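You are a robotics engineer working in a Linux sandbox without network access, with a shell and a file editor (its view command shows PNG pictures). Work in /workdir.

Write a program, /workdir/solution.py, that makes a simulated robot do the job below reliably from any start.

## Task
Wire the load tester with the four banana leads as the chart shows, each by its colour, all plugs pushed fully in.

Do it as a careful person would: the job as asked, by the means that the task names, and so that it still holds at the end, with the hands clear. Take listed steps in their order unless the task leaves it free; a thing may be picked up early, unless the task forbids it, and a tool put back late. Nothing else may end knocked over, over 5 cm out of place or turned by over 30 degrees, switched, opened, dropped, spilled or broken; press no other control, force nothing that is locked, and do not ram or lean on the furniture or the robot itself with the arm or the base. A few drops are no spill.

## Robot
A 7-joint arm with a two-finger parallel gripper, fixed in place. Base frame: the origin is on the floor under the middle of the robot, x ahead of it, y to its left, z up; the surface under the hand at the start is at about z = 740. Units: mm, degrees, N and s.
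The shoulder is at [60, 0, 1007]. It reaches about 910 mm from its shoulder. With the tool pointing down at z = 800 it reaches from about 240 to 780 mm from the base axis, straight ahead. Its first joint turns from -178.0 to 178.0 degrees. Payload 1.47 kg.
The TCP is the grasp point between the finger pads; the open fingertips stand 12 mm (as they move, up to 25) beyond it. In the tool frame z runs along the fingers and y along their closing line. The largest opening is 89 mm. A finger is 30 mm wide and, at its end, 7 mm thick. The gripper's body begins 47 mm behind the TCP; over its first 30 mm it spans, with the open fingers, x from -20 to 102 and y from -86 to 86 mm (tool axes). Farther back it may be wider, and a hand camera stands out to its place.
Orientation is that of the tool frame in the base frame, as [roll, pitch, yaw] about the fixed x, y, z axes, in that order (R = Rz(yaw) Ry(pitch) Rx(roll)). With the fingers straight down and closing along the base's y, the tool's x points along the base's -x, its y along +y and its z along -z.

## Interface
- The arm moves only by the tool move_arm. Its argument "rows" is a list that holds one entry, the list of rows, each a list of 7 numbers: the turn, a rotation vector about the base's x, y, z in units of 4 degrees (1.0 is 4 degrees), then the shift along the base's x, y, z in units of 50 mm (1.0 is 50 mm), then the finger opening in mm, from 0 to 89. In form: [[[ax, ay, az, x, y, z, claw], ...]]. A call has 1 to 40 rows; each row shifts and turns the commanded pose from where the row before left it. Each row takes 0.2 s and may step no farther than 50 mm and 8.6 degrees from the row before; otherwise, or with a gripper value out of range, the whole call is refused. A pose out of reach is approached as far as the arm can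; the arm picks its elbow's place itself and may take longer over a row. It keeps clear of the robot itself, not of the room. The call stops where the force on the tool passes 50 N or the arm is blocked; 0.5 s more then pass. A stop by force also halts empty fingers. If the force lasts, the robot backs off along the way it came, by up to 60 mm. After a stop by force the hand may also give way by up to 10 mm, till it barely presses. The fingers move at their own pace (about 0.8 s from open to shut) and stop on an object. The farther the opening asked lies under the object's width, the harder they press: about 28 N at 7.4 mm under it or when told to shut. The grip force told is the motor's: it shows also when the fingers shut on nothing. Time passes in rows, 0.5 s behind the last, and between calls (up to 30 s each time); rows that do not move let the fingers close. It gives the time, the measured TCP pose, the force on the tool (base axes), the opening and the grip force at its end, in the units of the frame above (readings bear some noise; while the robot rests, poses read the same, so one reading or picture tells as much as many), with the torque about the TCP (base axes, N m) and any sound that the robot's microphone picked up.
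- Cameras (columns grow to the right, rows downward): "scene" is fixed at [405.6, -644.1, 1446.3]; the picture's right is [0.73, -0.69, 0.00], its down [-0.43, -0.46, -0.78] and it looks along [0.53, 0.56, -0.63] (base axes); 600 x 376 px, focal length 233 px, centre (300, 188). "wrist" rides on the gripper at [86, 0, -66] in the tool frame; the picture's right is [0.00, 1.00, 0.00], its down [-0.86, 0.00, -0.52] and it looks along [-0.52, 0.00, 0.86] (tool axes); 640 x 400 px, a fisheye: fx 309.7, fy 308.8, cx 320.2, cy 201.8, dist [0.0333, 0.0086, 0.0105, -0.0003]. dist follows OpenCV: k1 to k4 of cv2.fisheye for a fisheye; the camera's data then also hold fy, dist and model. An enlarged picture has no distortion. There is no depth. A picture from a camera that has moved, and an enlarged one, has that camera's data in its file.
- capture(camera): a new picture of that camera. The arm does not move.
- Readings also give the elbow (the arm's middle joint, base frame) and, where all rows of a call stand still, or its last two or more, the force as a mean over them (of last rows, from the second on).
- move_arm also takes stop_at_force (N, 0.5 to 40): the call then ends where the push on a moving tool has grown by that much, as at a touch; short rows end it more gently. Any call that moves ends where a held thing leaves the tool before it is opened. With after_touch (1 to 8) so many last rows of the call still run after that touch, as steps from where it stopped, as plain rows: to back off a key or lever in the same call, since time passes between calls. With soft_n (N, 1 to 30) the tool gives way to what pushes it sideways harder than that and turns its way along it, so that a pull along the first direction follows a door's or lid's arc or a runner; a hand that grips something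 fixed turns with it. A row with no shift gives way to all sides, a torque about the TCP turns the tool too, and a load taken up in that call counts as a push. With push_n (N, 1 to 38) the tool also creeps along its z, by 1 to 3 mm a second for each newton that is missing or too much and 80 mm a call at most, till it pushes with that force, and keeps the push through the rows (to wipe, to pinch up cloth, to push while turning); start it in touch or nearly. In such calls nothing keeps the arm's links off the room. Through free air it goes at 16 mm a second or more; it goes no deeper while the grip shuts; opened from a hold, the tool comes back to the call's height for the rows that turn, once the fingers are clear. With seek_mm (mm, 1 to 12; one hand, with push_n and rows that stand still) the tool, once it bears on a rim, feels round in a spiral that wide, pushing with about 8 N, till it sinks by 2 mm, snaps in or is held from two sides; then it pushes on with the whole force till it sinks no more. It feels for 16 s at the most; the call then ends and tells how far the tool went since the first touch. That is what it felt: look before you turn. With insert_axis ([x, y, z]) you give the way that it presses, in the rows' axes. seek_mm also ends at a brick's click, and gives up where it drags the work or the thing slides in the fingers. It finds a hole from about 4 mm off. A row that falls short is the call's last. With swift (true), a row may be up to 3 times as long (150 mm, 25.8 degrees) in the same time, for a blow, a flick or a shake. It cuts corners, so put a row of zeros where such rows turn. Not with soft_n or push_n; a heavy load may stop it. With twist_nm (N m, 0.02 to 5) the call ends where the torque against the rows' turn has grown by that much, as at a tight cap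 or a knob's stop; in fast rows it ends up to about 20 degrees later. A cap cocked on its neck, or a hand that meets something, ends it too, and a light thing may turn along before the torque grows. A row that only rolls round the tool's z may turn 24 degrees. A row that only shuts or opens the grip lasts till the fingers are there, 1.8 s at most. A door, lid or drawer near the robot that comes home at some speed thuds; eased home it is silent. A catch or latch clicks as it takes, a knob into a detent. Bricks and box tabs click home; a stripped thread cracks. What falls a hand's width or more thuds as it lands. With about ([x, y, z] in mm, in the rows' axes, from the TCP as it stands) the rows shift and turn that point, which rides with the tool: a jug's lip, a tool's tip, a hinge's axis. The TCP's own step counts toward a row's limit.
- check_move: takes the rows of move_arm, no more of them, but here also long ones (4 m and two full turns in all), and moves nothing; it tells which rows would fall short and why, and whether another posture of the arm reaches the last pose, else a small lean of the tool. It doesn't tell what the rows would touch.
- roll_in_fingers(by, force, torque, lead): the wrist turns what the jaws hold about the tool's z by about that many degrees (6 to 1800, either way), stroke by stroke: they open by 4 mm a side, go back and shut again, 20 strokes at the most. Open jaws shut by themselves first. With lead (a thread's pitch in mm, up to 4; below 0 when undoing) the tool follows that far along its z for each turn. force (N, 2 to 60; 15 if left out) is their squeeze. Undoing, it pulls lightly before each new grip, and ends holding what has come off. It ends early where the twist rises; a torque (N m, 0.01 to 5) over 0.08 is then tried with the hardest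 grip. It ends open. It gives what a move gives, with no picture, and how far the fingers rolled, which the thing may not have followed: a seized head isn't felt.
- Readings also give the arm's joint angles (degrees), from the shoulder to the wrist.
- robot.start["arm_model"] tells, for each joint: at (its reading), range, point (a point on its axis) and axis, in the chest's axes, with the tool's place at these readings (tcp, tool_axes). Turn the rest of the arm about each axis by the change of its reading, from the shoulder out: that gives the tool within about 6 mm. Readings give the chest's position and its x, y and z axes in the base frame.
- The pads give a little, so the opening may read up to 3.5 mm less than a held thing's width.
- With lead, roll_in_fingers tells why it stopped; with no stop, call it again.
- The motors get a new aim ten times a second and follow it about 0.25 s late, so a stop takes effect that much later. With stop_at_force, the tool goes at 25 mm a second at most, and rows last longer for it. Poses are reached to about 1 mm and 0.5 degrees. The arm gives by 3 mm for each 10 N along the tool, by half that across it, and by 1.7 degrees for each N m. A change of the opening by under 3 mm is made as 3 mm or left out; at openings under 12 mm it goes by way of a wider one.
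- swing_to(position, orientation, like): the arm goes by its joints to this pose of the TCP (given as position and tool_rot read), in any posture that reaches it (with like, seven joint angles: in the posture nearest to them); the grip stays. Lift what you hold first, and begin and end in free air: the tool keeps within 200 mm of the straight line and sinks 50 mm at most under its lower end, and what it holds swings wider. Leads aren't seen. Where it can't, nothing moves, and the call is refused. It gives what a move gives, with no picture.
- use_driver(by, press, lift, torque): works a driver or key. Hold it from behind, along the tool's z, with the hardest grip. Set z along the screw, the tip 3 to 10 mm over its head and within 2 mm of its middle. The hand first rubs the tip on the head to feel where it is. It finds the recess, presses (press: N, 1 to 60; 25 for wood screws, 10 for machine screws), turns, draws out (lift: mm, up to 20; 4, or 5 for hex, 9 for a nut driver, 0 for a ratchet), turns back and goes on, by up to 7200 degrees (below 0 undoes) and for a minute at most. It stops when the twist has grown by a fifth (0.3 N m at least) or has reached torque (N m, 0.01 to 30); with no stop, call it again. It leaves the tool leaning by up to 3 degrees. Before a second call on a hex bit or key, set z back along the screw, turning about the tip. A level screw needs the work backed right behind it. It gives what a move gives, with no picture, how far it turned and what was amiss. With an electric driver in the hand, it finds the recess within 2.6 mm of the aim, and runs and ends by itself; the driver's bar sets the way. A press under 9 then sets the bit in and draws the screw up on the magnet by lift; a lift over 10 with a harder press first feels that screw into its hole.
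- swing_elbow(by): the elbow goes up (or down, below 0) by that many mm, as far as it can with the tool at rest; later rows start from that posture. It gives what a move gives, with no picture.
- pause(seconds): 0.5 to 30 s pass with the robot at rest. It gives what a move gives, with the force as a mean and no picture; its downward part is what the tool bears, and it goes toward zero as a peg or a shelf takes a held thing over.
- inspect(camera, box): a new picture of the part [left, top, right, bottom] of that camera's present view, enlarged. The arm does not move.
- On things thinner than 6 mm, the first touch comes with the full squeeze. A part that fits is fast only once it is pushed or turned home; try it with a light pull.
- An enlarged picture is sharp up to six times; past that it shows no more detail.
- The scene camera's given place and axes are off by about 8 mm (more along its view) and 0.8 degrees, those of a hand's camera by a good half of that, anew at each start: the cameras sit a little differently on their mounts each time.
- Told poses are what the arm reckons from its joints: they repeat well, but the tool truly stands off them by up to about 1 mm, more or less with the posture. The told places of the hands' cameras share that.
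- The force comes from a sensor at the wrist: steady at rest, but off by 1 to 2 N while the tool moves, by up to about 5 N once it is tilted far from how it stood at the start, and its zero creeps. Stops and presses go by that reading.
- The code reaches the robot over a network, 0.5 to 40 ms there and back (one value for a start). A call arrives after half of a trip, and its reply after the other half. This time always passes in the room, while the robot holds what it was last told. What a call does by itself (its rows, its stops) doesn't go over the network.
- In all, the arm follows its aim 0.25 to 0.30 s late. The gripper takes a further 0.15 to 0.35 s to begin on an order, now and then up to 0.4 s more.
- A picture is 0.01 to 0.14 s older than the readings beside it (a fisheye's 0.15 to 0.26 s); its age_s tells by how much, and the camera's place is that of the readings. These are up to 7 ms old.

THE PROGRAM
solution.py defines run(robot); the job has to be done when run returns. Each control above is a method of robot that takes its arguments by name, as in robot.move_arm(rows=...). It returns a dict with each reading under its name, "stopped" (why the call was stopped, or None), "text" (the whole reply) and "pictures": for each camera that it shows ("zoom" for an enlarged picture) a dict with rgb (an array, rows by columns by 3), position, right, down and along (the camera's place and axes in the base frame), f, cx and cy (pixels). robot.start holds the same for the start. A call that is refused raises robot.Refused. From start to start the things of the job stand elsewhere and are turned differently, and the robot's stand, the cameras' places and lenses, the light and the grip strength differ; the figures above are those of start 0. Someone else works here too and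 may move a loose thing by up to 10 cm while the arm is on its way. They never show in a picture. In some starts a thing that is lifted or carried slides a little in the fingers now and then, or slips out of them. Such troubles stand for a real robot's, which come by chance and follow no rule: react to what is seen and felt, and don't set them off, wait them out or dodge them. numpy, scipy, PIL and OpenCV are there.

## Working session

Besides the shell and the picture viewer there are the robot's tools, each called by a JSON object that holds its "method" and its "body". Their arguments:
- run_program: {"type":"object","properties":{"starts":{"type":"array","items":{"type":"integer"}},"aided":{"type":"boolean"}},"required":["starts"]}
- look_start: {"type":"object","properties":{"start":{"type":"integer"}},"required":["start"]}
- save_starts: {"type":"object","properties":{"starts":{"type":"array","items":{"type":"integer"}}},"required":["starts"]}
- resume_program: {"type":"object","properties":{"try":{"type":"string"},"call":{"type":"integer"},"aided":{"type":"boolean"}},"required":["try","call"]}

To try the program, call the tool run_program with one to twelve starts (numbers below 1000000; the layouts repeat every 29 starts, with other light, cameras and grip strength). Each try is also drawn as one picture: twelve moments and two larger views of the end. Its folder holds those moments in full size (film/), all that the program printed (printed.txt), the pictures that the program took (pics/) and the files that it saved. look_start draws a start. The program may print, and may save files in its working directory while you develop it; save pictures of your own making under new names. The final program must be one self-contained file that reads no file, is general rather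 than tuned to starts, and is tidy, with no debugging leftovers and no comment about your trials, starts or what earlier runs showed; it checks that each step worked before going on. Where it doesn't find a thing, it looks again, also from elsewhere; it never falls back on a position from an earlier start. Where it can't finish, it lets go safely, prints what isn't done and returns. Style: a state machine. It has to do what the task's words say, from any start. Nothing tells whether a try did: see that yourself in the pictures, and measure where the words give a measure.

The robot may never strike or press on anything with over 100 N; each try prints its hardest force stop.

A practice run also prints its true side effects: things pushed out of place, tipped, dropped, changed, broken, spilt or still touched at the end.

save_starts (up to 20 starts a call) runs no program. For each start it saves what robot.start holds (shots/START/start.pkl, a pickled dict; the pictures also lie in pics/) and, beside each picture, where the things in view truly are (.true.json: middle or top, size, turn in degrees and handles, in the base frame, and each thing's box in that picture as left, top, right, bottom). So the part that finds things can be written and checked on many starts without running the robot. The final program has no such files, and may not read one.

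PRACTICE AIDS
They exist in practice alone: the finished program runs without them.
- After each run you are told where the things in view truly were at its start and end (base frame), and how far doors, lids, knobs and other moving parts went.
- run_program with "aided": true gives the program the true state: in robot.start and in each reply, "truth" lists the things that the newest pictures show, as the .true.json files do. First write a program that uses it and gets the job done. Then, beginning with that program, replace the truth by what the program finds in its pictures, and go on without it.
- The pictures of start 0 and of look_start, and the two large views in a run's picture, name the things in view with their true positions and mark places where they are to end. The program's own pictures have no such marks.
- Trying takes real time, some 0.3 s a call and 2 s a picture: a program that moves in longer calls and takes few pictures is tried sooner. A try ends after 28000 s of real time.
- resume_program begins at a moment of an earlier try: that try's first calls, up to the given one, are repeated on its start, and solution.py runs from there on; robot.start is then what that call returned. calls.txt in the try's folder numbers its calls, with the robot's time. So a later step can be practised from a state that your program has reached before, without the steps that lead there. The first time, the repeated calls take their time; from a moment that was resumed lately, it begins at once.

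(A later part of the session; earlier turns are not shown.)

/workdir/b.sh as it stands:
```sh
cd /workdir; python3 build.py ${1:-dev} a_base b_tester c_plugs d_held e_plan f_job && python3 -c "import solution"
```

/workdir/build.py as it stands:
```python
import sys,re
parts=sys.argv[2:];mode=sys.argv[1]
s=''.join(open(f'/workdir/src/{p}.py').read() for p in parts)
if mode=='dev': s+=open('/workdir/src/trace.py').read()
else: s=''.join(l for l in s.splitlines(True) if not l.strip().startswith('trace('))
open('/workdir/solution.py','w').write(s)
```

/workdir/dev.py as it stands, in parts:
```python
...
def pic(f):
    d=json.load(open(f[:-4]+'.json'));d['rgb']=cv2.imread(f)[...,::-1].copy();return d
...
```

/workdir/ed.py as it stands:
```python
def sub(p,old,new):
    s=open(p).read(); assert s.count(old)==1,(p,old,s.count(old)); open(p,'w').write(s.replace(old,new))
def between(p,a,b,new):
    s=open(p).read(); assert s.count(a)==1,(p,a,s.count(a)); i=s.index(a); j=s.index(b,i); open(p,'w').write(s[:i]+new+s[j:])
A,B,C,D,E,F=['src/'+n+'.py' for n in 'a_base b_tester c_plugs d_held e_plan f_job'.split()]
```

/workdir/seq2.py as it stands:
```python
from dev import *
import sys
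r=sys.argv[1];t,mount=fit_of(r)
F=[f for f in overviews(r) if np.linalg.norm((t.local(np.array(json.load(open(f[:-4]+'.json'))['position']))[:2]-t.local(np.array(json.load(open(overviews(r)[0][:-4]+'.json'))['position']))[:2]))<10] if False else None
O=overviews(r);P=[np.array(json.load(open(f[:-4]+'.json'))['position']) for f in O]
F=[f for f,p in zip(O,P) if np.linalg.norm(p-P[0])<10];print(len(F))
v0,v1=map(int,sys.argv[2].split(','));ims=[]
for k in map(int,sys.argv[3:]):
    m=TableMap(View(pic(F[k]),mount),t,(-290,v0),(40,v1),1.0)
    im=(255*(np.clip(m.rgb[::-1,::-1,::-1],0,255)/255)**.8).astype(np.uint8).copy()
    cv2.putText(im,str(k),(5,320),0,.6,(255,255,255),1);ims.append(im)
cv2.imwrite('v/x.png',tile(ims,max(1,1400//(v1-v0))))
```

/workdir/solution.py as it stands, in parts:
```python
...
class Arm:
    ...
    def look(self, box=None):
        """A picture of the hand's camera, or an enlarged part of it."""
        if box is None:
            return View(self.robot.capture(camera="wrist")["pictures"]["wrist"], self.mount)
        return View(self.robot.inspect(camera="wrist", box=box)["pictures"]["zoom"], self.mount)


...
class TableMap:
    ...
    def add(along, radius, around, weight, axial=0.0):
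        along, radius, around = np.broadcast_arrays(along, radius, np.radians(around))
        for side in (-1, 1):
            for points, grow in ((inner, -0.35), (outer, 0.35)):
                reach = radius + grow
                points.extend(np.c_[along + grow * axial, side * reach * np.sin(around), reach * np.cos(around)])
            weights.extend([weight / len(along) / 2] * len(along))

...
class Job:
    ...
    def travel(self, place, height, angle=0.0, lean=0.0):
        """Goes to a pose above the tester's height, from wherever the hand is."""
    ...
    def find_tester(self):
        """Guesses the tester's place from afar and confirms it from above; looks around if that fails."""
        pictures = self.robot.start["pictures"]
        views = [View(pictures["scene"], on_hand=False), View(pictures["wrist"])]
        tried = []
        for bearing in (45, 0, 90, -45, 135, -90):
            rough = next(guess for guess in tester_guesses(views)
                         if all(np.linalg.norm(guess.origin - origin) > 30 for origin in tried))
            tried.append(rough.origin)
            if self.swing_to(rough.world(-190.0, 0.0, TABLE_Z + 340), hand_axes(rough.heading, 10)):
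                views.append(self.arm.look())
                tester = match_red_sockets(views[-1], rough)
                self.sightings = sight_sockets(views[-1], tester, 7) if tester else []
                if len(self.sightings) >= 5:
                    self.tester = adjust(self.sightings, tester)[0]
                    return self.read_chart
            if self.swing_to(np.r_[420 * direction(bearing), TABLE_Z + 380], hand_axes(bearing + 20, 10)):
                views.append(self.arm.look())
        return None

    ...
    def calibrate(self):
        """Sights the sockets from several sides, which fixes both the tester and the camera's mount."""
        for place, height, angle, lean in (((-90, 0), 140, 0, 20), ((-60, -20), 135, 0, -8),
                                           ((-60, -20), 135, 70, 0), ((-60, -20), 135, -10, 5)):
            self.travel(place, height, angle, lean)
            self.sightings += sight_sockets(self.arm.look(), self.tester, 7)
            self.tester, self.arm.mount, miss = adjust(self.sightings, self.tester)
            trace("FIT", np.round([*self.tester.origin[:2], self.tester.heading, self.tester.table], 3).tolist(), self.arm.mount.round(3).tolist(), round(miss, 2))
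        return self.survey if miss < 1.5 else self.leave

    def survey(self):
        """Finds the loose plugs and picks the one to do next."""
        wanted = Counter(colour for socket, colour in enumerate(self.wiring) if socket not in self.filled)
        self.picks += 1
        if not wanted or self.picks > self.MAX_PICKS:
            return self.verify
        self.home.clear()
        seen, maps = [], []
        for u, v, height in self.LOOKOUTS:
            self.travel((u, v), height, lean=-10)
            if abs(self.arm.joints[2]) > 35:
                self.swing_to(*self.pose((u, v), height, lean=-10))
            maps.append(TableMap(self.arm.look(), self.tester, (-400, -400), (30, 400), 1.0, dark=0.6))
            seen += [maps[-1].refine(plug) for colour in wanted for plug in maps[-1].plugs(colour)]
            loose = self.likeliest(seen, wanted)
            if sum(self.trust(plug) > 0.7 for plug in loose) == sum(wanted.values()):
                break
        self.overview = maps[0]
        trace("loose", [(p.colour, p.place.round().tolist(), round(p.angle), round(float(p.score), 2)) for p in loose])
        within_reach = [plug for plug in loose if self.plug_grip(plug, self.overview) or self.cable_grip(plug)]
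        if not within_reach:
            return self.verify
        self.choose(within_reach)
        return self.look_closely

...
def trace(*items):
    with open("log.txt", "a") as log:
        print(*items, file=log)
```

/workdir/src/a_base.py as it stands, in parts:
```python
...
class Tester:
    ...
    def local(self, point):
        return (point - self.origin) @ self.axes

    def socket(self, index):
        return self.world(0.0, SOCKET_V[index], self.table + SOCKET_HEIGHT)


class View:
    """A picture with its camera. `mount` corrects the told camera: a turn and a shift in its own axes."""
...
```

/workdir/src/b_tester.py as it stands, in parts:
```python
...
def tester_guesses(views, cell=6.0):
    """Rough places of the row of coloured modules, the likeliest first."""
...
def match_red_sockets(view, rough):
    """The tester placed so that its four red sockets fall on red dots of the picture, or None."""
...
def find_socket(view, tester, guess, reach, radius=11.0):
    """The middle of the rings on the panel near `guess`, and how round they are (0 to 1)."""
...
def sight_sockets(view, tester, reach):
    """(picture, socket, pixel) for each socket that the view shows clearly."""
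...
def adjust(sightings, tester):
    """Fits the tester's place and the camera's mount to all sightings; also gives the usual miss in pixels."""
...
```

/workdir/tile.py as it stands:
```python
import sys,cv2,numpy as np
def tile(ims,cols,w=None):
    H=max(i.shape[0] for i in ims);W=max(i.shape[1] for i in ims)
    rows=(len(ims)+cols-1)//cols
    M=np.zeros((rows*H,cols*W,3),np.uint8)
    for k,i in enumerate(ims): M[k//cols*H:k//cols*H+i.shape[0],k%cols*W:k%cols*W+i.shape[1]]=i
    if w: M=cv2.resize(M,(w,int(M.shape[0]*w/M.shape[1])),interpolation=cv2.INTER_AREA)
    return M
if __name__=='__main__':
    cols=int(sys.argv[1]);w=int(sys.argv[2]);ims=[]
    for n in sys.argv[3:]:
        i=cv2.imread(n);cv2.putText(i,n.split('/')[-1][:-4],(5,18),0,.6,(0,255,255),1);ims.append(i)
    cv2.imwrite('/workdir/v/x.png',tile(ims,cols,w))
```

{"method": "run_program", "body": {"starts": [66,67,65,41,45,32]}}

```text
start 66: the program ran to its end; ended at 933 s after 583 calls; force stops 0; side effects: none; picture: runs/025_start66/film.png
truly, at the start (base frame, mm): blue banana lead middle [365.0, 198.0, 742.0]; blue banana plug middle [378.0, 322.0, 746.0], turned 162.0 degrees; blue banana plug middle [427.0, 306.0, 746.0], turned 162.0 degrees; red banana lead middle [420.0, 274.0, 746.0]; red banana plug middle [502.0, 365.0, 746.0], turned 128.0 degrees; red banana plug middle [534.0, 324.0, 746.0], turned 128.0 degrees; black banana lead middle [550.0, 131.0, 743.0]; black banana plug middle [617.0, 236.0, 746.0], turned 135.0 degrees; black banana plug middle [654.0, 199.0, 746.0], turned 135.0 degrees; yellow banana lead middle [594.0, 64.0, 743.0]; yellow banana plug middle [670.0, 163.0, 746.0], turned 130.0 degrees; yellow banana plug middle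 [704.0, 124.0, 746.0], turned 130.0 degrees; blue capacitor middle [281.0, 557.0, 772.0], turned 135.0 degrees; orange terminal plug middle [240.0, 516.0, 759.0], turned 135.0 degrees; blue capacitor middle [324.0, 600.0, 772.0], turned 135.0 degrees; brass thumb nut middle [186.0, 433.0, 752.0], turned 135.0 degrees
truly, at the end (base frame, mm): blue banana lead middle [664.0, 127.0, 762.0]; blue banana plug middle [674.0, 250.0, 780.0], turned 135.0 degrees; blue banana plug middle [713.0, 212.0, 780.0], turned 135.0 degrees; red banana lead middle [440.0, 318.0, 760.0]; red banana plug middle [512.0, 413.0, 780.0], turned 135.0 degrees; red banana plug middle [550.0, 374.0, 780.0], turned 135.0 degrees; black banana lead middle [474.0, 301.0, 764.0]; black banana plug middle [469.0, 456.0, 780.0], turned 135.0 degrees; black banana plug middle [632.0, 293.0, 780.0], turned 135.0 degrees; yellow banana lead middle [604.0, 184.0, 770.0]; yellow banana plug middle [755.0, 169.0, 780.0], turned 135.0 degrees; yellow banana plug middle [593.0, 332.0, 780.0], turned 134.0 degrees; wiring chart middle [751.0, 451.0, 873.0], turned -45.0 degrees
All eight plugs are fully in.

start 67: the program ran to its end; ended at 1271 s after 821 calls; force stops 0; side effects: none; picture: runs/025_start67/film.png
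truly, at the start (base frame, mm): blue banana lead middle [322.0, 201.0, 741.0]; blue banana plug middle [386.0, 308.0, 746.0], turned 138.0 degrees; blue banana plug middle [428.0, 269.0, 746.0], turned 134.0 degrees; red banana lead middle [427.0, 236.0, 744.0]; red banana plug middle [482.0, 341.0, 746.0], turned 136.0 degrees; red banana plug middle [533.0, 314.0, 746.0], turned 135.0 degrees; black banana lead middle [515.0, 154.0, 743.0]; black banana plug middle [576.0, 263.0, 746.0], turned 139.0 degrees; black banana plug middle [615.0, 229.0, 746.0], turned 139.0 degrees; yellow banana lead middle [576.0, 88.0, 743.0]; yellow banana plug middle [673.0, 167.0, 746.0], turned 117.0 degrees; yellow banana plug middle [696.0, 121.0, 746.0], turned 117.0 degrees; blue capacitor middle [281.0, 557.0, 772.0], turned 135.0 degrees; orange terminal plug middle [240.0, 516.0, 759.0], turned 135.0 degrees; brass thumb nut middle [186.0, 433.0, 752.0], turned 135.0 degrees; blue capacitor middle [324.0, 600.0, 772.0], turned 135.0 degrees
truly, at the end (base frame, mm): blue banana lead middle [318.0, 233.0, 742.0]; blue banana plug middle [389.0, 353.0, 746.0], turned 138.0 degrees; blue banana plug middle [430.0, 269.0, 746.0], turned 136.0 degrees; red banana lead middle [426.0, 231.0, 744.0]; red banana plug middle [479.0, 333.0, 746.0], turned 134.0 degrees; red banana plug middle [532.0, 314.0, 746.0], turned 136.0 degrees; black banana lead middle [514.0, 156.0, 743.0]; black banana plug middle [576.0, 263.0, 746.0], turned 139.0 degrees; black banana plug middle [613.0, 232.0, 746.0], turned 139.0 degrees; yellow banana lead middle [559.0, 84.0, 743.0]; yellow banana plug middle [672.0, 167.0, 746.0], turned 119.0 degrees; yellow banana plug middle [661.0,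 112.0, 746.0], turned 129.0 degrees; wiring chart middle [749.0, 447.0, 873.0], turned -46.0 degrees
Not done: the black plug for socket 1 from the left is not plugged in.
Not done: the red plug for socket 2 from the left is not plugged in.
Not done: the red plug for socket 3 from the left is not plugged in.
Not done: the yellow plug for socket 4 from the left is not plugged in.
Not done: the black plug for socket 5 from the left is not plugged in.
Not done: the blue plug for socket 6 from the left is not plugged in.
Not done: the blue plug for socket 7 from the left is not plugged in.
Not done: the yellow plug for socket 8 from the left is not plugged in.

start 65: the program ran to its end; ended at 618 s after 412 calls; force stops 0; side effects: none; picture: runs/025_start65/film.png
truly, at the start (base frame, mm): blue banana lead middle [345.0, 248.0, 743.0]; blue banana plug middle [387.0, 366.0, 746.0], turned 148.0 degrees; blue banana plug middle [431.0, 339.0, 746.0], turned 148.0 degrees; red banana lead middle [440.0, 217.0, 743.0]; red banana plug middle [507.0, 323.0, 746.0], turned 136.0 degrees; red banana plug middle [544.0, 286.0, 746.0], turned 136.0 degrees; black banana lead middle [532.0, 153.0, 743.0]; black banana plug middle [610.0, 250.0, 746.0], turned 129.0 degrees; black banana plug middle [643.0, 210.0, 746.0], turned 129.0 degrees; yellow banana lead middle [541.0, 44.0, 743.0]; yellow banana plug middle [642.0, 118.0, 746.0], turned 114.0 degrees; yellow banana plug middle [663.0, 70.0, 746.0], turned 114.0 degrees; red scrap tray middle [766.0, -83.0, 755.0], turned -45.0 degrees
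truly, at the end (base frame, mm): blue banana lead middle [631.0, 152.0, 769.0]; blue banana plug middle [674.0, 251.0, 780.0], turned 135.0 degrees; blue banana plug middle [713.0, 212.0, 780.0], turned -45.0 degrees; red banana lead middle [442.0, 313.0, 760.0]; red banana plug middle [512.0, 413.0, 780.0], turned 135.0 degrees; red banana plug middle [550.0, 374.0, 780.0], turned 135.0 degrees; black banana lead middle [475.0, 300.0, 764.0]; black banana plug middle [469.0, 456.0, 780.0], turned 135.0 degrees; black banana plug middle [632.0, 293.0, 780.0], turned 135.0 degrees; yellow banana lead middle [605.0, 171.0, 761.0]; yellow banana plug middle [593.0, 332.0, 780.0], turned 135.0 degrees; yellow banana plug middle [755.0, 169.0, 780.0], turned 135.0 degrees; wiring chart middle [748.0, 449.0, 873.0], turned -45.0 degrees
All eight plugs are fully in.

start 41: the program ran to its end; ended at 650 s after 430 calls; force stops 0; side effects: none; picture: runs/025_start41/film.png
truly, at the start (base frame, mm): blue banana lead middle [234.0, 352.0, 743.0]; blue banana plug middle [328.0, 434.0, 746.0], turned 119.0 degrees; blue banana plug middle [353.0, 389.0, 746.0], turned 119.0 degrees; red banana lead middle [339.0, 218.0, 744.0]; red banana plug middle [434.0, 305.0, 746.0], turned 122.0 degrees; red banana plug middle [448.0, 264.0, 746.0], turned 126.0 degrees; black banana lead middle [386.0, 167.0, 744.0]; black banana plug middle [492.0, 229.0, 746.0], turned 109.0 degrees; black banana plug middle [513.0, 181.0, 746.0], turned 109.0 degrees; yellow banana lead middle [511.0, 41.0, 743.0]; yellow banana plug middle [557.0, 157.0, 746.0], turned 146.0 degrees; yellow banana plug middle [600.0, 128.0, 746.0], turned 146.0 degrees
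truly, at the end (base frame, mm): blue banana lead middle [548.0, 143.0, 772.0]; blue banana plug middle [604.0, 251.0, 780.0], turned 135.0 degrees; blue banana plug middle [642.0, 212.0, 780.0], turned -45.0 degrees; red banana lead middle [363.0, 354.0, 763.0]; red banana plug middle [441.0, 413.0, 780.0], turned 135.0 degrees; red banana plug middle [480.0, 374.0, 780.0], turned 135.0 degrees; black banana lead middle [399.0, 306.0, 764.0]; black banana plug middle [399.0, 456.0, 780.0], turned 135.0 degrees; black banana plug middle [561.0, 293.0, 780.0], turned 135.0 degrees; yellow banana lead middle [527.0, 177.0, 762.0]; yellow banana plug middle [522.0, 332.0, 780.0], turned 135.0 degrees; yellow banana plug middle [685.0, 169.0, 780.0], turned 135.0 degrees; wiring chart middle [680.0, 451.0, 873.0], turned -45.0 degrees
All eight plugs are fully in.

start 45: the program ran to its end; ended at 740 s after 480 calls; force stops 0; side effects: none; picture: runs/025_start45/film.png
truly, at the start (base frame, mm): blue banana lead middle [433.0, 262.0, 743.0]; blue banana plug middle [459.0, 384.0, 746.0], turned 156.0 degrees; blue banana plug middle [507.0, 363.0, 746.0], turned 156.0 degrees; red banana lead middle [502.0, 148.0, 743.0]; red banana plug middle [557.0, 260.0, 746.0], turned 142.0 degrees; red banana plug middle [598.0, 228.0, 746.0], turned 142.0 degrees; black banana lead middle [599.0, 94.0, 743.0]; black banana plug middle [654.0, 207.0, 746.0], turned 142.0 degrees; black banana plug middle [695.0, 175.0, 746.0], turned 142.0 degrees; yellow banana lead middle [720.0, -40.0, 743.0]; yellow banana plug middle [739.0, 84.0, 746.0], turned 159.0 degrees; yellow banana plug middle [788.0, 66.0, 746.0], turned 159.0 degrees
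truly, at the end (base frame, mm): blue banana lead middle [697.0, 94.0, 761.0]; blue banana plug middle [710.0, 215.0, 780.0], turned 135.0 degrees; blue banana plug middle [748.0, 176.0, 780.0], turned 135.0 degrees; red banana lead middle [482.0, 273.0, 760.0]; red banana plug middle [547.0, 378.0, 780.0], turned 135.0 degrees; red banana plug middle [586.0, 339.0, 780.0], turned 135.0 degrees; black banana lead middle [510.0, 264.0, 764.0]; black banana plug middle [505.0, 420.0, 780.0], turned 135.0 degrees; black banana plug middle [667.0, 258.0, 780.0], turned 135.0 degrees; yellow banana lead middle [647.0, 153.0, 766.0]; yellow banana plug middle [791.0, 134.0, 780.0], turned 135.0 degrees; yellow banana plug middle [628.0, 296.0, 780.0], turned 135.0 degrees; wiring chart middle [793.0, 410.0, 873.0], turned -45.0 degrees
All eight plugs are fully in.

start 32: the program ran to its end; ended at 1114 s after 735 calls; force stops 0; side effects: none; picture: runs/025_start32/film.png
truly, at the start (base frame, mm): blue banana lead middle [334.0, 279.0, 743.0]; blue banana plug middle [355.0, 399.0, 746.0], turned 157.0 degrees; blue banana plug middle [406.0, 385.0, 746.0], turned 152.0 degrees; red banana lead middle [376.0, 220.0, 744.0]; red banana plug middle [470.0, 302.0, 746.0], turned 124.0 degrees; red banana plug middle [492.0, 264.0, 746.0], turned 121.0 degrees; black banana lead middle [444.0, 171.0, 743.0]; black banana plug middle [540.0, 251.0, 746.0], turned 118.0 degrees; black banana plug middle [564.0, 205.0, 746.0], turned 118.0 degrees; yellow banana lead middle [514.0, 76.0, 743.0]; yellow banana plug middle [604.0, 163.0, 746.0], turned 122.0 degrees; yellow banana plug middle [632.0, 118.0, 746.0], turned 122.0 degrees; brass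 thumb nut middle [115.0, 433.0, 752.0], turned 135.0 degrees
truly, at the end (base frame, mm): blue banana lead middle [327.0, 271.0, 743.0]; blue banana plug middle [339.0, 382.0, 746.0], turned 151.0 degrees; blue banana plug middle [406.0, 385.0, 746.0], turned 155.0 degrees; red banana lead middle [363.0, 201.0, 744.0]; red banana plug middle [418.0, 304.0, 746.0], turned 129.0 degrees; red banana plug middle [485.0, 263.0, 746.0], turned 124.0 degrees; black banana lead middle [444.0, 171.0, 743.0]; black banana plug middle [537.0, 255.0, 746.0], turned 122.0 degrees; black banana plug middle [564.0, 205.0, 746.0], turned 118.0 degrees; yellow banana lead middle [514.0, 79.0, 743.0]; yellow banana plug middle [604.0, 163.0, 746.0], turned 122.0 degrees; yellow banana plug middle [629.0, 128.0, 746.0], turned 122.0 degrees; wiring chart middle [640.0, 483.0, 873.0], turned -45.0 degrees
Not done: the black plug for socket 1 from the left is not plugged in.
Not done: the red plug for socket 2 from the left is not plugged in.
Not done: the red plug for socket 3 from the left is not plugged in.
Not done: the yellow plug for socket 4 from the left is not plugged in.
Not done: the black plug for socket 5 from the left is not plugged in.
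Not done: the blue plug for socket 6 from the left is not plugged in.
Not done: the blue plug for socket 7 from the left is not plugged in.
Not done: the yellow plug for socket 8 from the left is not plugged in.
```

```bash
cd /workdir && for s in 67 32; do python3 sm.py runs/025_start$s | head -6; grep "^FIT" runs/025_start$s/log.txt; done; for s in 66 65 41 45; do grep "^FIT" runs/025_start$s/log.txt | tail -1; done; grep -h "^FIT" runs/023_start38/log.txt | tail -1; grep -h "^FIT" runs/020_start3/log.txt | tail -1; sed -n 44,66p runs/025_start67/log.txt | cut -c1-190
```

```text
--- 025_start67
yel(-66,-201)-18° s11.0 FAILED yellow 19.6 
yel(-65,-201)-17° s10.9 FAILED yellow 19.6 
yel(-65,-201)-17° @-28.0 sw(6,19) s9.9 FAILED yellow 20.0 
yel(-65,-201)-17° TOW@-55.0(-118,-187) by45>(-161.,-175.) s-0.0 TOW width 3.6 FAILED yellow 19.6 
yel(-99,-180)-5° s11.3 FAILED yellow 19.6 
FIT [597.155, 319.564, 45.831, 739.923] [3.943, 1.431, -0.729, -0.233, 14.213, -0.392] 0.16
FIT [597.156, 319.564, 45.831, 739.923] [3.943, 1.431, -0.729, -0.233, 14.213, -0.392] 0.16
FIT [597.156, 319.564, 45.831, 739.923] [3.943, 1.431, -0.729, -0.232, 14.214, -0.391] 0.16
FIT [597.155, 319.564, 45.831, 739.923] [3.943, 1.431, -0.729, -0.233, 14.213, -0.392] 0.16
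--- 025_start32
red(-51,37)-10° s9.4 FAILED red 20.0 
red(-51,37)-12° s9.8 FAILED red 20.0 
red(-51,37)-12° @-24.0 s8.7 FAILED red 20.0 
red(-50,37)-13° TOW@-55.0(-102,55) by45>(-146.,65.) s3.6 TOW width 0.0 FAILED red 20.0 
red(-65,-5)-14° s10.0 FAILED red 20.0 
FIT [530.669, 328.434, 49.31, 739.964] [3.176, 2.232, -3.045, 0.16, 14.98, 3.229] 0.17
FIT [529.091, 331.681, 48.219, 739.838] [2.722, 2.289, -2.488, 2.167, 12.345, 2.303] 0.63
FIT [529.091, 331.681, 48.219, 739.838] [2.722, 2.289, -2.488, 2.167, 12.345, 2.303] 0.63
FIT [531.102, 326.157, 47.994, 739.881] [2.459, 2.041, -2.375, -1.454, 8.425, 0.631] 0.55
FIT [620.468, 319.719, 45.045, 740.033] [-0.197, 0.425, -0.174, 1.587, 5.962, 1.054] 0.1
FIT [619.626, 320.375, 45.185, 740.084] [-0.19, -0.346, 0.017, -1.107, -1.151, -7.353] 0.13
FIT [549.567, 320.112, 44.919, 739.941] [-0.333, -0.025, 0.389, -0.919, 2.085, 2.745] 0.12
FIT [655.457, 284.724, 45.006, 740.093] [-0.221, -0.126, 0.005, -1.663, 0.374, 4.271] 0.18
FIT [620.106, 320.468, 45.104, 740.189] [-0.605, 0.324, -0.017, -3.477, 3.089, -2.219] 0.14
FIT [549.436, 319.95, 45.176, 740.293] [-0.337, 0.293, -0.571, 1.106, 2.62, 8.331] 0.06
== survey
   move [513.5 233.5 999.9] err [ 0.6 -0.3  0.9] [0.1 0.2 0.1] F [-0.45 -0.36  0.36] w 19.6 J [ -6.5  83.7 161.9]  
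loose [('yellow', [-62.0, -148.0], -17, 1.0), ('black', [-62.0, -11.0], 5, 1.0), ('blue', [-167.0, 163.0], 1, 1.0), ('blue', [-165.0, 103.0], -1, 1.0), ('yellow', [-78.0, -199.0], -17, 1.0),
plan blue 5 [('yellow', -148, -178), ('black', -11, -11), ('yellow', -199, -214), ('black', -63, -52), ('red', 114, 114), ('red', 57, 57)]
== look_closely
   move [693.7 129.8 864.9] err [-0.1 -0.3  0.5] [-0.  -0.   0.1] F [ 0.75 -0.18 -0.16] w 19.6 J [-11.4  63.8 157.7]  
plug yellow [ -66.  -201.4] -17.5 1.0
== grasp
grasp at -11.5 angle -18  lean 5.0 opening 20 hits 0 aside -0.0
   move [684.  125.6 818.5] err [ 0.1 -0.8  0.7] [0.1 0.3 0. ] F [-0.4 -0.1  0.1] w 19.6 J [-10.7  48.7 155.9]  
   move [684.  125.6 781.5] err [ 0.2 -0.1  0.5] [0.1 0.3 0. ] F [ 0.1 -0.1  0.1] w 19.6 J [-10.2  44.7 155.2]  
   move [684.  125.6 781.5] err [ 0.2 -0.1  0.6] [0.1 0.3 0. ] F [0.14 0.03 0.08] w 19.6 J [-10.2  44.7 155.2]  
   move [683.8 125.6 781.1] err [ 0.3 -0.1  1. ] [0.2 0.  0. ] F [ 0.1 -0.1  0.1] w 19.6 J [-10.2  43.8 155.1]  
   move [683.7 125.7 780.6] err [ 0.4 -0.4  0.2] [ 0.2 -0.1  0.1] F [0.  0.  0.2] w 19.6 J [-10.2  43.7 155.1]  
   move [683.6 125.9 781.2] err [ 0.2 -0.4 -0.1] [0.3 0.2 0.1] F [0.1 0.1 0. ] w 19.6 J [-10.3  44.5 155.3]  
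   move [683.6 125.9 761.2] err [ 0.3 -0.3 16.4] [0.2 0.3 0.1] F [-0.3 -0.4  1.1] w 19.6 J [-10.3  44.3 155.2] stopped in row 5: the force on the tool changed by as much as was aske 
   move [683.9 125.6 757.6] err [ 0.1 -0.5 19.9] [-0.2 -0.2 -0.1] F [ 0.3 -0.1  0.7] w 19.6 J [-10.5  44.  155.4] stopped in row 4: the force on the tool changed by as much as was aske 
stand 11.0
   move [684.  125.1 777.8] err [-0.2  1.  -0.2] [0.  0.1 0. ] F [-0.2 -0.5  0.7] w 19.6 J [-10.5  44.1 155.5]  
FAILED yellow 19.6
   move [683.8 126.1 777.6] err [0.  0.9 0.1] [-0.   0.1 -0. ] F [-0.69 -0.75  2.03] w 19.6 J [-10.5  44.  155.6]  
== survey
   move [683.8 127.  859.9] err [-0.7  1.6 -1.4] [0.1 0.  0. ] F [ 0.  -0.2 -0.1] w 19.6 J [-12.2  53.4 156.9]  
```

```bash
cd /workdir && sed -n 60,122p src/b_tester.py
```

```text
        tester = Tester(*rough.origin[:2], heading)
        seen = np.array([view.sample(tester.world(du, dv + SOCKET_V[i], TABLE_Z + SOCKET_HEIGHT), dots)
                         for i in RED_SOCKETS])
        score = np.maximum(seen, 0).prod(0) ** 0.25
        at = np.unravel_index(score.argmax(), score.shape)
        if score[at] > best:
            best, found = score[at], Tester(*tester.world(du[at], dv[at], 0.0)[:2], heading)
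    trace("red sockets", best)
    return found


def find_socket(view, tester, guess, reach, radius=11.0):
    """The middle of the rings on the panel near `guess`, and how round they are (0 to 1)."""
    cell = radius / 36
    span = np.arange(-int((reach + radius) / cell), int((reach + radius) / cell) + 1) * cell
    patch = view.sample(guess + span[None, :, None] * tester.axes[:, 1] + span[:, None, None] * UP)
    patch -= patch.mean((0, 1))
    rings = np.hypot(*np.mgrid[-36:37, -36:37]) / 2

    def total(image, kernel):
        return cv2.filter2D(image, -1, kernel.astype(np.float32))[36:-36, 36:-36]

    weights = [np.maximum(0, 1 - np.abs(rings - k)) for k in range(18)]
    disc = sum(weights)
    level = (total(patch, disc) ** 2).sum(2) / disc.sum()
    by_rings = sum((total(patch, ring) ** 2).sum(2) / ring.sum() for ring in weights) - level
    roundness = by_rings / (total(patch ** 2, disc).sum(2) - level + 30 * disc.sum())
    row, column = np.unravel_index(roundness.argmax(), roundness.shape)
    if not (0 < row < len(roundness) - 1 and 0 < column < len(roundness) - 1):
        return guess, 0.0

    def peak(line, i):
        return span[36 + i] + cell * (line[i - 1] - line[i + 1]) / (2 * (line[i - 1] - 2 * line[i] + line[i + 1]))

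    middle = guess + peak(roundness[row], column) * tester.axes[:, 1] + peak(roundness[:, column], row) * UP
    return middle, float(roundness[row, column])


def sight_sockets(view, tester, reach):
    """(picture, socket, pixel) for each socket that the view shows clearly."""
    sightings = []
    for index in range(len(SOCKET_V)):
        guess = tester.socket(index)
        if view.shows(guess + 12 * np.vstack([np.eye(3), -np.eye(3)])).all():
            middle, roundness = find_socket(view, tester, guess, reach)
            trace("  socket", index, tester.local(middle).round(1), round(roundness, 2))
            if roundness > 0.4:
                sightings.append((view.picture, index, view.pixels(middle)))
    return sightings


def adjust(sightings, tester):
    """Fits the tester's place and the camera's mount to all sightings; also gives the usual miss in pixels."""
    def misses(values):
        placed = Tester(*values[:4])
        errors = [View(picture, values[4:]).pixels(placed.socket(index)) - pixel
                  for picture, index, pixel in sightings]
        return np.r_[np.ravel(errors) / 0.5, (values[3] - TABLE_Z) / 0.4, values[4:7] / 0.5, values[7:] / 4]
    guess = np.r_[tester.origin[:2], tester.heading, tester.table, np.zeros(6)]
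    fit = least_squares(misses, guess, loss="soft_l1", f_scale=2.0)
    return Tester(*fit.x[:4]), fit.x[4:], 0.5 * np.median(np.abs(fit.fun[:-7]))
```

```bash
cd /workdir && for s in 67 32; do sed -n 1,43p runs/025_start$s/log.txt | grep -v "   move" | cut -c1-70 | tr '\n' '|' | sed 's/  */ /g'; echo; done; ls runs/025_start67/pics | head -8; python3 - <<'E'
import cv2,glob
from tile import tile
ims=[cv2.imread(sorted(glob.glob('/workdir/runs/025_start%d/pics/00[3-6]_wrist.png'%s))[0]) for s in (67,32)]
cv2.imwrite('/workdir/v/x.png',tile(ims,2))
E
```

```text
== find_tester|SWING [ 17.6 -9.5 5. 111.1 4.8 69.1 157.5]|red sockets 0.4695242| socket 0 [ 0. 207.4 780.2] 0.81| socket 1 [ -0. 145.6 781. ] 0.86| socket 2 [ 0. 89.2 781.2] 0.94| socket 3 [ 0. 27.7 781.7] 0.95| socket 4 [ 0. -28.5 782.1] 0.84| socket 5 [ 0. -89.5 782.5] 0.72| socket 6 [ 0. -145.4 783.2] 0.82| socket 7 [ -0. -206.2 783.5] 0.78|== read_chart|chart Counter({('black', 'red', 'red', 'yellow', 'black', 'blue', 'blu|== calibrate| socket 0 [ 0. 204.6 774.7] 0.27| socket 1 [ 0. 142.5 780.1] 0.0| socket 2 [ -0. 87.5 780.1] 0.0| socket 5 [ 0. -86.2 773.5] 0.48| socket 6 [ -0. -137.3 774. ] 0.36| socket 7 [ -0. -202.5 780.1] 0.0|FIT [597.155, 319.564, 45.831, 739.923] [3.943, 1.431, -0.729, -0.233,| socket 0 [ 0. 202.5 779.9] 0.0| socket 1 [ -0. 142.5 779.9] 0.0| socket 2 [ 0. 85.2 777.4] 0.25| socket 6 [ -0. -136.3 776.6] 0.18| socket 7 [ 0. -199.8 775. ] 0.28|FIT [597.156, 319.564, 45.831, 739.923] [3.943, 1.431, -0.729, -0.233,| socket 4 [ -0. -24.4 786.4] 0.26| socket 5 [ -0. -87.5 779.9] 0.0| socket 6 [ 0. -137.3 780.5] 0.21|FIT [597.156, 319.564, 45.831, 739.923] [3.943, 1.431, -0.729, -0.232,| socket 0 [ 0. 198.3 775.4] 0.31| socket 1 [ -0. 144.6 777.4] 0.16| socket 2 [ 0. 88.8 774.7] 0.27| socket 6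 [ 0. -138.3 786.5] 0.27| socket 7 [ 0. -198.8 786.4] 0.33|FIT [597.155, 319.564, 45.831, 739.923] [3.943, 1.431, -0.729, -0.233,|
== find_tester|SWING [ 22.3 -21.5 3.2 122.3 4.5 69.8 160.1]|red sockets 0.4421425| socket 0 [ 0. 208.6 777.8] 0.79| socket 1 [ 0. 146.7 779.1] 0.8| socket 2 [ 0. 90.1 779.6] 0.93| socket 3 [ 0. 28.2 780.2] 0.93| socket 4 [ 0. -28. 780.4] 0.8| socket 5 [ 0. -89.7 781.5] 0.67| socket 6 [ -0. -146. 781.7] 0.8| socket 7 [ 0. -207.5 782.8] 0.75|== read_chart|chart Counter({('black', 'red', 'red', 'yellow', 'black', 'blue', 'blu|== calibrate| socket 0 [ 0. 202.5 780.1] 0.0| socket 1 [ -0. 142.5 780.1] 0.0| socket 2 [ 0. 87.5 780.1] 0.0| socket 5 [ 0. -87.5 780.1] 0.0| socket 6 [ -0. -142.5 780.1] 0.0| socket 7 [ -0. -202.4 773.5] 0.5|FIT [530.669, 328.434, 49.31, 739.964] [3.176, 2.232, -3.045, 0.16, 14| socket 0 [ -0. 202.5 780. ] 0.0| socket 1 [ -0. 137.1 786.3] 0.43| socket 2 [ -0. 87.1 785.4] 0.28| socket 5 [ 0. -84.8 781.1] 0.48| socket 6 [ 0. -142.4 780.8] 0.31| socket 7 [ -0. -207. 779.2] 0.32|FIT [529.091, 331.681, 48.219, 739.838] [2.722, 2.289, -2.488, 2.167, | socket 4 [ -0. -27.5 779.8] 0.0| socket 5 [ 0. -93.3 779.4] 0.16|FIT [529.091, 331.681, 48.219, 739.838] [2.722, 2.289, -2.488, 2.167, | socket 0 [ 0. 197.1 781.8] 0.31| socket 1 [ -0. 139.3 782.5] 0.4| socket 2 [ 0. 87.1 782.5] 0.33| socket 5 [ 0. -88.3 781.2] 0.46| socket 6 [ 0. -145.7 782.1] 0.35| socket 7 [ 0. -202.5 779.8] 0.0|
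000_scene.json
000_scene.png
000_wrist.json
000_wrist.png
004_wrist.json
004_wrist.png
006_zoom.json
006_zoom.png
```

View /workdir/v/x.png

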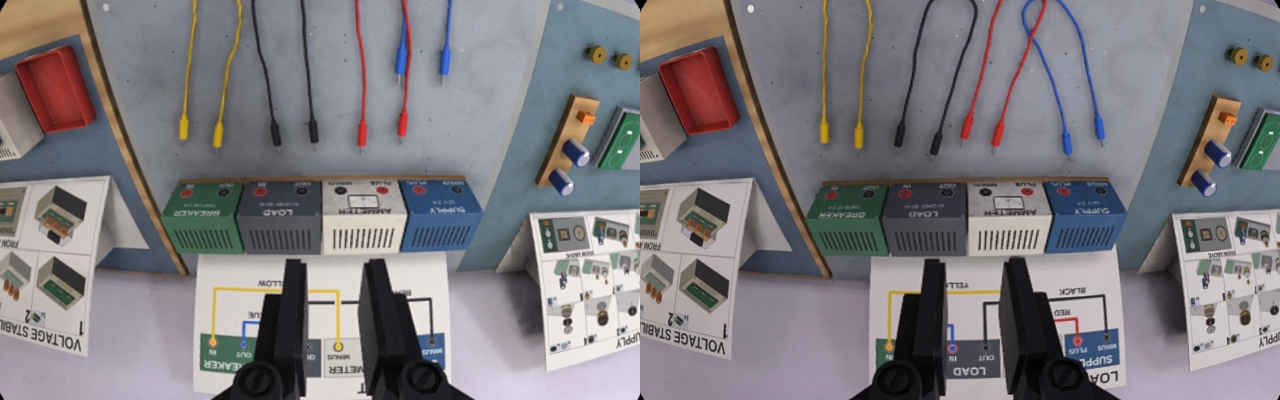

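```bash
cd /workdir && python3 - <<'E'
import glob,re,numpy as np
R=[[] for _ in range(5)];N=[[] for _ in range(5)];M=[]
for r in sorted(glob.glob('runs/0[12][0-9]_*')):
    try: L=open(r+'/log.txt').readlines()
    except: continue
    if r[-11:] in('025_start67','025_start32') or sum(l.startswith('FIT') for l in L)!=4: continue
    k=0;n=[0]*5
    for l in L:
        if l.startswith('== read_chart') or l.startswith('FIT'): k+=1
        if l.startswith('FIT'): last=l
        if l.startswith('  socket') and k<5: R[k].append(float(l.split()[-1]));n[k]+=R[k][-1]>.55
    for k in range(5): N[k].append(n[k])
    try: M.append(eval(re.findall(r'\[.*?\]',last.replace('np.float64',''))[1])+[float(last.split()[-1])])
    except: pass
for k in range(5): print(k,np.percentile(R[k],[0,2,10,50]).round(2),min(N[k]),max(N[k]))
M=np.array(M);print(len(M),M.std(0).round(2),np.abs(M).max(0),M.mean(0).round(2))
E
cat > t21.py <<'E'
from dev import *
import sys,solution
for r in sys.argv[1:]:
    F=sorted(glob.glob(r+'/pics/0*wrist.png'))[:6]
    views=[View(pic(r+'/pics/000_scene.png'),on_hand=False),View(pic(F[0]))]
    rough=tester_guesses(views)[0];v=View(pic(F[1]));t=match_red_sockets(v,rough)
    solution.trace=lambda *a: print(a[1:],end=' ') if 0 else None
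    S=sight_sockets(v,t,12);t,m,miss=adjust(S,t);print(r,len(S),t.origin.round(1),m.round(1))
    for f in F[2:]:
        t0=time.time();v=View(pic(f),m);s=sight_sockets(v,t,18)
        off=[t.local(find_socket(v,t,t.socket(i),18)[0])-t.local(t.socket(i)) for _,i,_ in s]
        S+=s;t,m,miss=adjust(S,t);print('  ',len(s),np.abs(off).max(0).round(1) if s else '',t.origin.round(1),round(t.heading,2),m.round(1),round(miss,2),round(time.time()-t0,1))
E
python3 t21.py runs/025_start{67,32,66,65}
```

```text
0 [0.6  0.7  0.75 0.82] 8 8
1 [0.   0.   0.84 0.88] 1 6
2 [0.   0.   0.81 0.86] 0 5
3 [0.   0.   0.   0.82] 0 3
4 [0.8  0.81 0.83 0.88] 5 6
38 [0.3  0.23 0.32 2.12 2.85 4.95 0.04] [ 0.801  0.555  0.765  4.15   6.611 14.194  0.21 ] [-0.12  0.09  0.03 -0.19  1.32  0.6   0.12]
runs/025_start67 8 [612.7 319.1   0. ] [ 0.5 -0.  -0.  -0.  -4.2  5.1]
   6 [0.  2.2 2.1] [612.9 320.9   0. ] 45.0 [-0.1  0.1 -0.1  0.2 -7.2  5.6] 0.04 1.1
   5 [0.  0.3 2.4] [615.8 323.5   0. ] 44.84 [-0.1  0.1 -0.  -0.2 -4.7  8.7] 0.1 0.9
   3 [0.  7.  7.9] [620.2 319.7   0. ] 44.85 [-0.1  0.1 -0.  -5.8 -4.3  8.9] 0.14 0.6
   5 [0.  1.  0.3] [620.1 319.8   0. ] 44.88 [-0.1  0.1 -0.  -5.8 -4.2  9. ] 0.16 0.9
runs/025_start32 8 [542.5 320.3   0. ] [ 0.5  0.2  0.2  0.  -4.4  5.4]
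   6 [0.  1.3 1.2] [541.2 321.7   0. ] 45.36 [ 0.3  0.4  0.1  0.1 -5.9  5.3] 0.05 1.1
   5 [0.  0.9 2.7] [545.2 322.6   0. ] 45.18 [ 0.2  0.4  0.2 -1.9 -3.8  8.1] 0.13 0.9
   2 [0.  4.6 5.9] [549.5 320.2   0. ] 45.2 [ 0.2  0.4  0.2 -6.4 -3.1  8.9] 0.16 0.4
   5 [0.  1.2 0.8] [549.8 319.9   0. ] 45.14 [ 0.1  0.3  0.3 -6.5 -3.6  8.8] 0.21 1.0
runs/025_start66 8 [620.4 313.    0. ] [-0.2  0.   0.  -0.   2.1 -2.4]
   8 [0.  1.4 0.8] [618.5 315.2   0. ] 45.02 [-0.1  0.4 -0.1 -0.   3.4 -2.4] 0.04 1.4
   5 [0.  1.1 2.9] [621.4 318.1   0. ] 44.96 [-0.2  0.4 -0.1  0.   5.3  0.8] 0.08 0.9
   3 [0.  1.7 3.6] [620.6 319.6   0. ] 44.99 [-0.2  0.4 -0.1  1.7  5.9  0.9] 0.09 0.6
   6 [0.  0.7 0.2] [620.5 319.7   0. ] 45.04 [-0.2  0.4 -0.2  1.6  5.9  1. ] 0.09 1.1
runs/025_start65 8 [622.6 326.7   0. ] [-0.3 -0.2 -0.1 -0.   2.7 -3.1]
   8 [0.  0.6 0.9] [622.  324.5   0. ] 45.32 [-0.4 -0.3 -0.1 -0.1  0.5 -3.8] 0.04 1.4
   5 [0.  1.7 3.6] [618.8 321.3   0. ] 45.19 [-0.2 -0.4  0.   0.2 -1.5 -7.3] 0.08 0.9
   3 [0.  1.2 2.8] [619.8 320.2   0. ] 45.19 [-0.2 -0.4 -0.  -1.2 -1.5 -7.4] 0.08 0.6
   6 [0.  1.  0.8] [619.6 320.3   0. ] 45.19 [-0.2 -0.4  0.  -1.1 -1.2 -7.4] 0.14 1.2
```

```bash
cd /workdir && cat > p8.py <<'E'
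from ed import *
sub(B,'''def sight_sockets(view, tester, reach):''','''def sight_sockets(view, tester, reach=20):''')
sub(B,'if roundness > 0.4:','if roundness > 0.55:')
sub(B,'values[7:] / 4]','values[7:] / [4, 4, 7]]')
sub(F,'''sight_sockets(views[-1], tester, 7) if tester else []
                if len(self.sightings) >= 5:
                    self.tester = adjust(self.sightings, tester)[0]
                    return self.read_chart''','''sight_sockets(views[-1], tester, 14) if tester else []
                if len(self.sightings) >= 5:
                    self.tester, self.arm.mount, _ = adjust(self.sightings, tester)
                    return self.read_chart''')
between(F,'''        for place, height, angle, lean in (((-90, 0), 140''','''    def survey(self''','''        viewpoints = [((-90, 0), 140, 0, 20), ((-60, -20), 135, 0, -8), ((-60, -20), 135, 70, 0),
                      ((-60, -20), 135, -10, 5)]
        for shift in ((0, 0), (-15, 25), (-25, -25)):
            for place, height, angle, lean in list(viewpoints):
                self.travel(np.add(place, shift), height, angle, lean)
                seen = sight_sockets(self.arm.look(), self.tester)
                tester, mount, miss = adjust(self.sightings + seen, self.tester)
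                trace("FIT", np.round([*tester.origin[:2], tester.heading, tester.table], 3).tolist(), mount.round(3).tolist(), round(miss, 2))
                if len(seen) >= 2 and miss < 0.6:
                    self.tester, self.arm.mount = tester, mount
                    self.sightings += seen
                    viewpoints.remove((place, height, angle, lean))
        return self.survey if len(viewpoints) <= 1 else self.leave

''')
E
python3 p8.py; sh b.sh; python3 lint.py; sed -i 's/sight_sockets(v,t,12)/sight_sockets(v,t,14)/; s/sight_sockets(v,t,18)/sight_sockets(v,t)/' t21.py; python3 t21.py runs/025_start{67,32,41,45} | awk 'NR%5==1||NR%5==0'; cp solution.py solution_026.py; python3 sm.py runs/025_start{66,65,41,45} | grep -v "h\[.*snap >. home [0-9.]* [0-9]* $" | grep -v "° s[-0-9.]* SET DOWN.*aside $"
```

```text
long lines: []
runs/025_start67 8 [616.3 322.7   0. ] [ 0.2 -0.  -0.  -0.  -2.1  8.5]
   5 [0.  1.  0.3] [620.1 319.8   0. ] 44.88 [-0.1  0.1 -0.  -5.9 -4.2  9. ] 0.17 0.9
runs/025_start32 8 [546.4 324.1   0. ] [ 0.3  0.2  0.2  0.  -2.2  9. ]
   5 [0.  1.2 0.8] [549.8 319.9   0. ] 45.14 [ 0.1  0.3  0.3 -6.5 -3.6  8.8] 0.22 1.0
runs/025_start41 8 [544.4 317.3   0. ] [-0.   0.1  0.1  0.   0.3 -1.2]
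   6 [0.  0.9 0.6] [549.6 320.1   0. ] 44.92 [-0.3 -0.   0.4 -0.9  2.1  2.7] 0.11 1.1
runs/025_start45 8 [651.1 283.2   0. ] [ 0.1 -0.1 -0.1 -0.  -0.5  1.7]
   6 [0.  0.9 0.7] [655.5 284.7   0. ] 45.01 [-0.2 -0.1  0.  -1.7  0.4  4.3] 0.18 1.1
--- 025_start66
blu(-168,174)27° sw(-4,7) s3.6 SET DOWN -170 180 0 
blu(-155,130)60° TOW@-105.0(-199,36) by120>(-256.,-70.) s0.1 TOW width 2.3 
blu(-230,26)118° TOW@-175.0(-155,-131) by70>(-166.,-210.) s-0.1 TOW width 3.6 HOOKED 
blu(-182,-54)110° TOW@-55.0(-163,-106) by62>(-196.,-170.) s-0.3 TOW width 3.6 
red(-88,123)57° s-0.2 h[-1.9 0.3 3]0.78 h[0.3 0.1 -0]0.79 f-0.1 snap >1 home 17.1 21 RESYNC 
yel(-68,-187)-6° TOW@-125.0(-187,-207) by138>(-256.,0.) s-0.2 TOW width 2.3 
yel(-164,-83)-41° @21.0 s5.2 SET DOWN -138 -120 0 
yel(-158,-120)-5° @13.0 s-0.2 SET DOWN -146 -130 0 
seats 0:0.5/0.0 1:-0.25/0.5 2:0.25/0.0 3:-0.25/0.5 4:0.5/0.0 5:-0.25/1.0 6:0.75/0.0 7:0.0/1.0
--- 025_start65
seats 0:0.0/-0.5 1:-0.75/0.5 2:0.5/-0.25 3:-0.5/0.25 4:0.25/-0.5 5:-0.75/0.75 6:1.0/0.25 7:0.0/1.0
--- 025_start41
seats 0:1.0/0.25 1:0.25/1.0 2:1.0/0.5 3:0.25/1.0 4:0.75/0.0 5:-0.25/1.0 6:0.25/-0.25 7:-0.25/0.0
--- 025_start45
blu(-68,158)50° TOW@-145.0(-160,47) by138>(-256.,-55.) s-0.2 TOW width 2.9 
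yel(-47,-256)10° L9.0 s-0.3 TAUT TAUT SET DOWN -80 -230 0 TAUT 
yel(-45,-256)7° L9.0 s-0.3 TAUT TAUT SET DOWN -95 -235 0 TAUT 
seats 0:0.25/0.25 1:0.0/0.75 2:1.0/0.0 3:-0.25/0.75 4:0.5/0.0 5:-0.25/0.75 6:1.0/0.0 7:0.0/1.0
```

```bash
cd /workdir && python3 sm.py runs/025_start45 | tail -7; n=$(grep -n "TAUT" runs/025_start45/log.txt | head -1 | cut -d: -f1); sed -n "$((n-4)),$((n+17))p" runs/025_start45/log.txt | cut -c1-170; python3 seq2.py runs/025_start66 -280,180 6 7 8 9 10 14 15 16 17; cp v/x.png v/x1.png;  python3 seq2.py runs/025_start45 -300,60 -4 -3 -2
```

```text
bla(-71,-9)16° s-0.3 h[-0.3 -0.1 0]0.91 f1.2 snap >0 home 17.1 22 
bla(-65,-42)-49° o27 s-0.6 h[0.4 -0.1 1]0.85 f1.4 snap >4 home 17.0 21 
yel(-81,-200)24° s-0.1 h[-1.9 -0.1 0]0.93 f1.0 snap >7 home 16.9 19 
yel(-47,-256)10° L9.0 s-0.3 TAUT TAUT SET DOWN -80 -230 0 TAUT 
yel(-45,-256)7° L9.0 s-0.3 TAUT TAUT SET DOWN -95 -235 0 TAUT 
yel(-47,-257)5° s-0.3 h[-0.4 0.1 0]0.86 f1.0 snap >3 home 17.1 21 
seats 0:0.25/0.25 1:0.0/0.75 2:1.0/0.0 3:-0.25/0.75 4:0.5/0.0 5:-0.25/0.75 6:1.0/0.0 7:0.0/1.0
stand -0.3
   move [794.5  58.4 768.2] err [-0.1 -0.1  0. ] [ 0.1 -0.1 -0. ] F [ 0.2 -0.6  0.2] w 19.5 J [  4.   81.7 126.4]  
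   move [794.5  58.4 768.2] err [-0.1 -0.1  0. ] [ 0.1 -0.1 -0. ] F [ 0.33 -0.63  0.17] w 12.0 J [  4.   81.7 126.4]  
   move [778.5  39.3 776.2] err [ 9.9  9.4 -4.1] [0.3 0.2 0. ] F [ 0.5 -0.9  0. ] w 12.0 J [  4.2  84.5 125.7] fell short 
TAUT
   move [794.5  58.4 768.2] err [-0.4  0.3 -0.2] [0. 0. 0.] F [-1.2 -1.7  6. ] w 12.0 J [  4.1  81.7 126.4]  
== carry
   move [794.5  58.4 826.5] err [ 0.  -0.2  0.2] [0. 0. 0.] F [ 0.5 -0.9  0.4] w 12.0 J [  4.   85.6 126.8]  
   move [582.7 250.8 826.5] err [ 2.016e+02 -1.819e+02 -1.000e-01] [0.1 0.9 9.6] F [ 0.5 -0.5  0.2] w 12.0 J [  3.7  89.2 128.6] fell short 
TAUT
   move [794.5  58.4 826.5] err [-0.2 -0.4 -0.4] [0. 0. 0.] F [ 0.4 -0.2  0.4] w 12.0 J [  3.9  85.2 127.4]  
== set_down
SET DOWN -80 -230 0 
   move [759.3  63.3 822.5] err [27.3 -4.2  3.4] [-0.   0.4  7.4] F [ 0.4 -0.5  0.4] w 12.0 J [  3.6  88.9 130.1] fell short 
TAUT
   move [794.5  58.4 826.5] err [ 0.  -0.4 -0.3] [0. 0. 0.] F [ 0.5 -0.4  0.7] w 12.0 J [  3.7  85.6 129.8]  
   move [794.5  58.4 768.5] err [-0.3 -0.2 -0.3] [0. 0. 0.] F [ 0.9 -0.8  0.8] w 12.0 J [  3.6  81.7 129.4]  
   move [794.2  58.2 769.2] err [ 0.   0.  -0.9] [0. 0. 0.] F [ 0.21 -0.69  0.2 ] w 19.5 J [  3.6  81.7 129.4]  
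== survey
   move [794.2  58.2 860.1] err [-0.3  0.1 -1.1] [0. 0. 0.] F [ 0.7 -0.5  0. ] w 19.5 J [  3.5  86.7 130.1]  
   move [ 570.6  199.9 1000.1] err [ 201.5 -126.5 -125.3] [ 13.  -10.7   6.5] F [ 0.5 -0.8  0.4] w 19.5 J [  2.7  95.2 133. ] fell short 
loose [('yellow', [-44.0, -255.0], 7, 1.0)]
19
11
```

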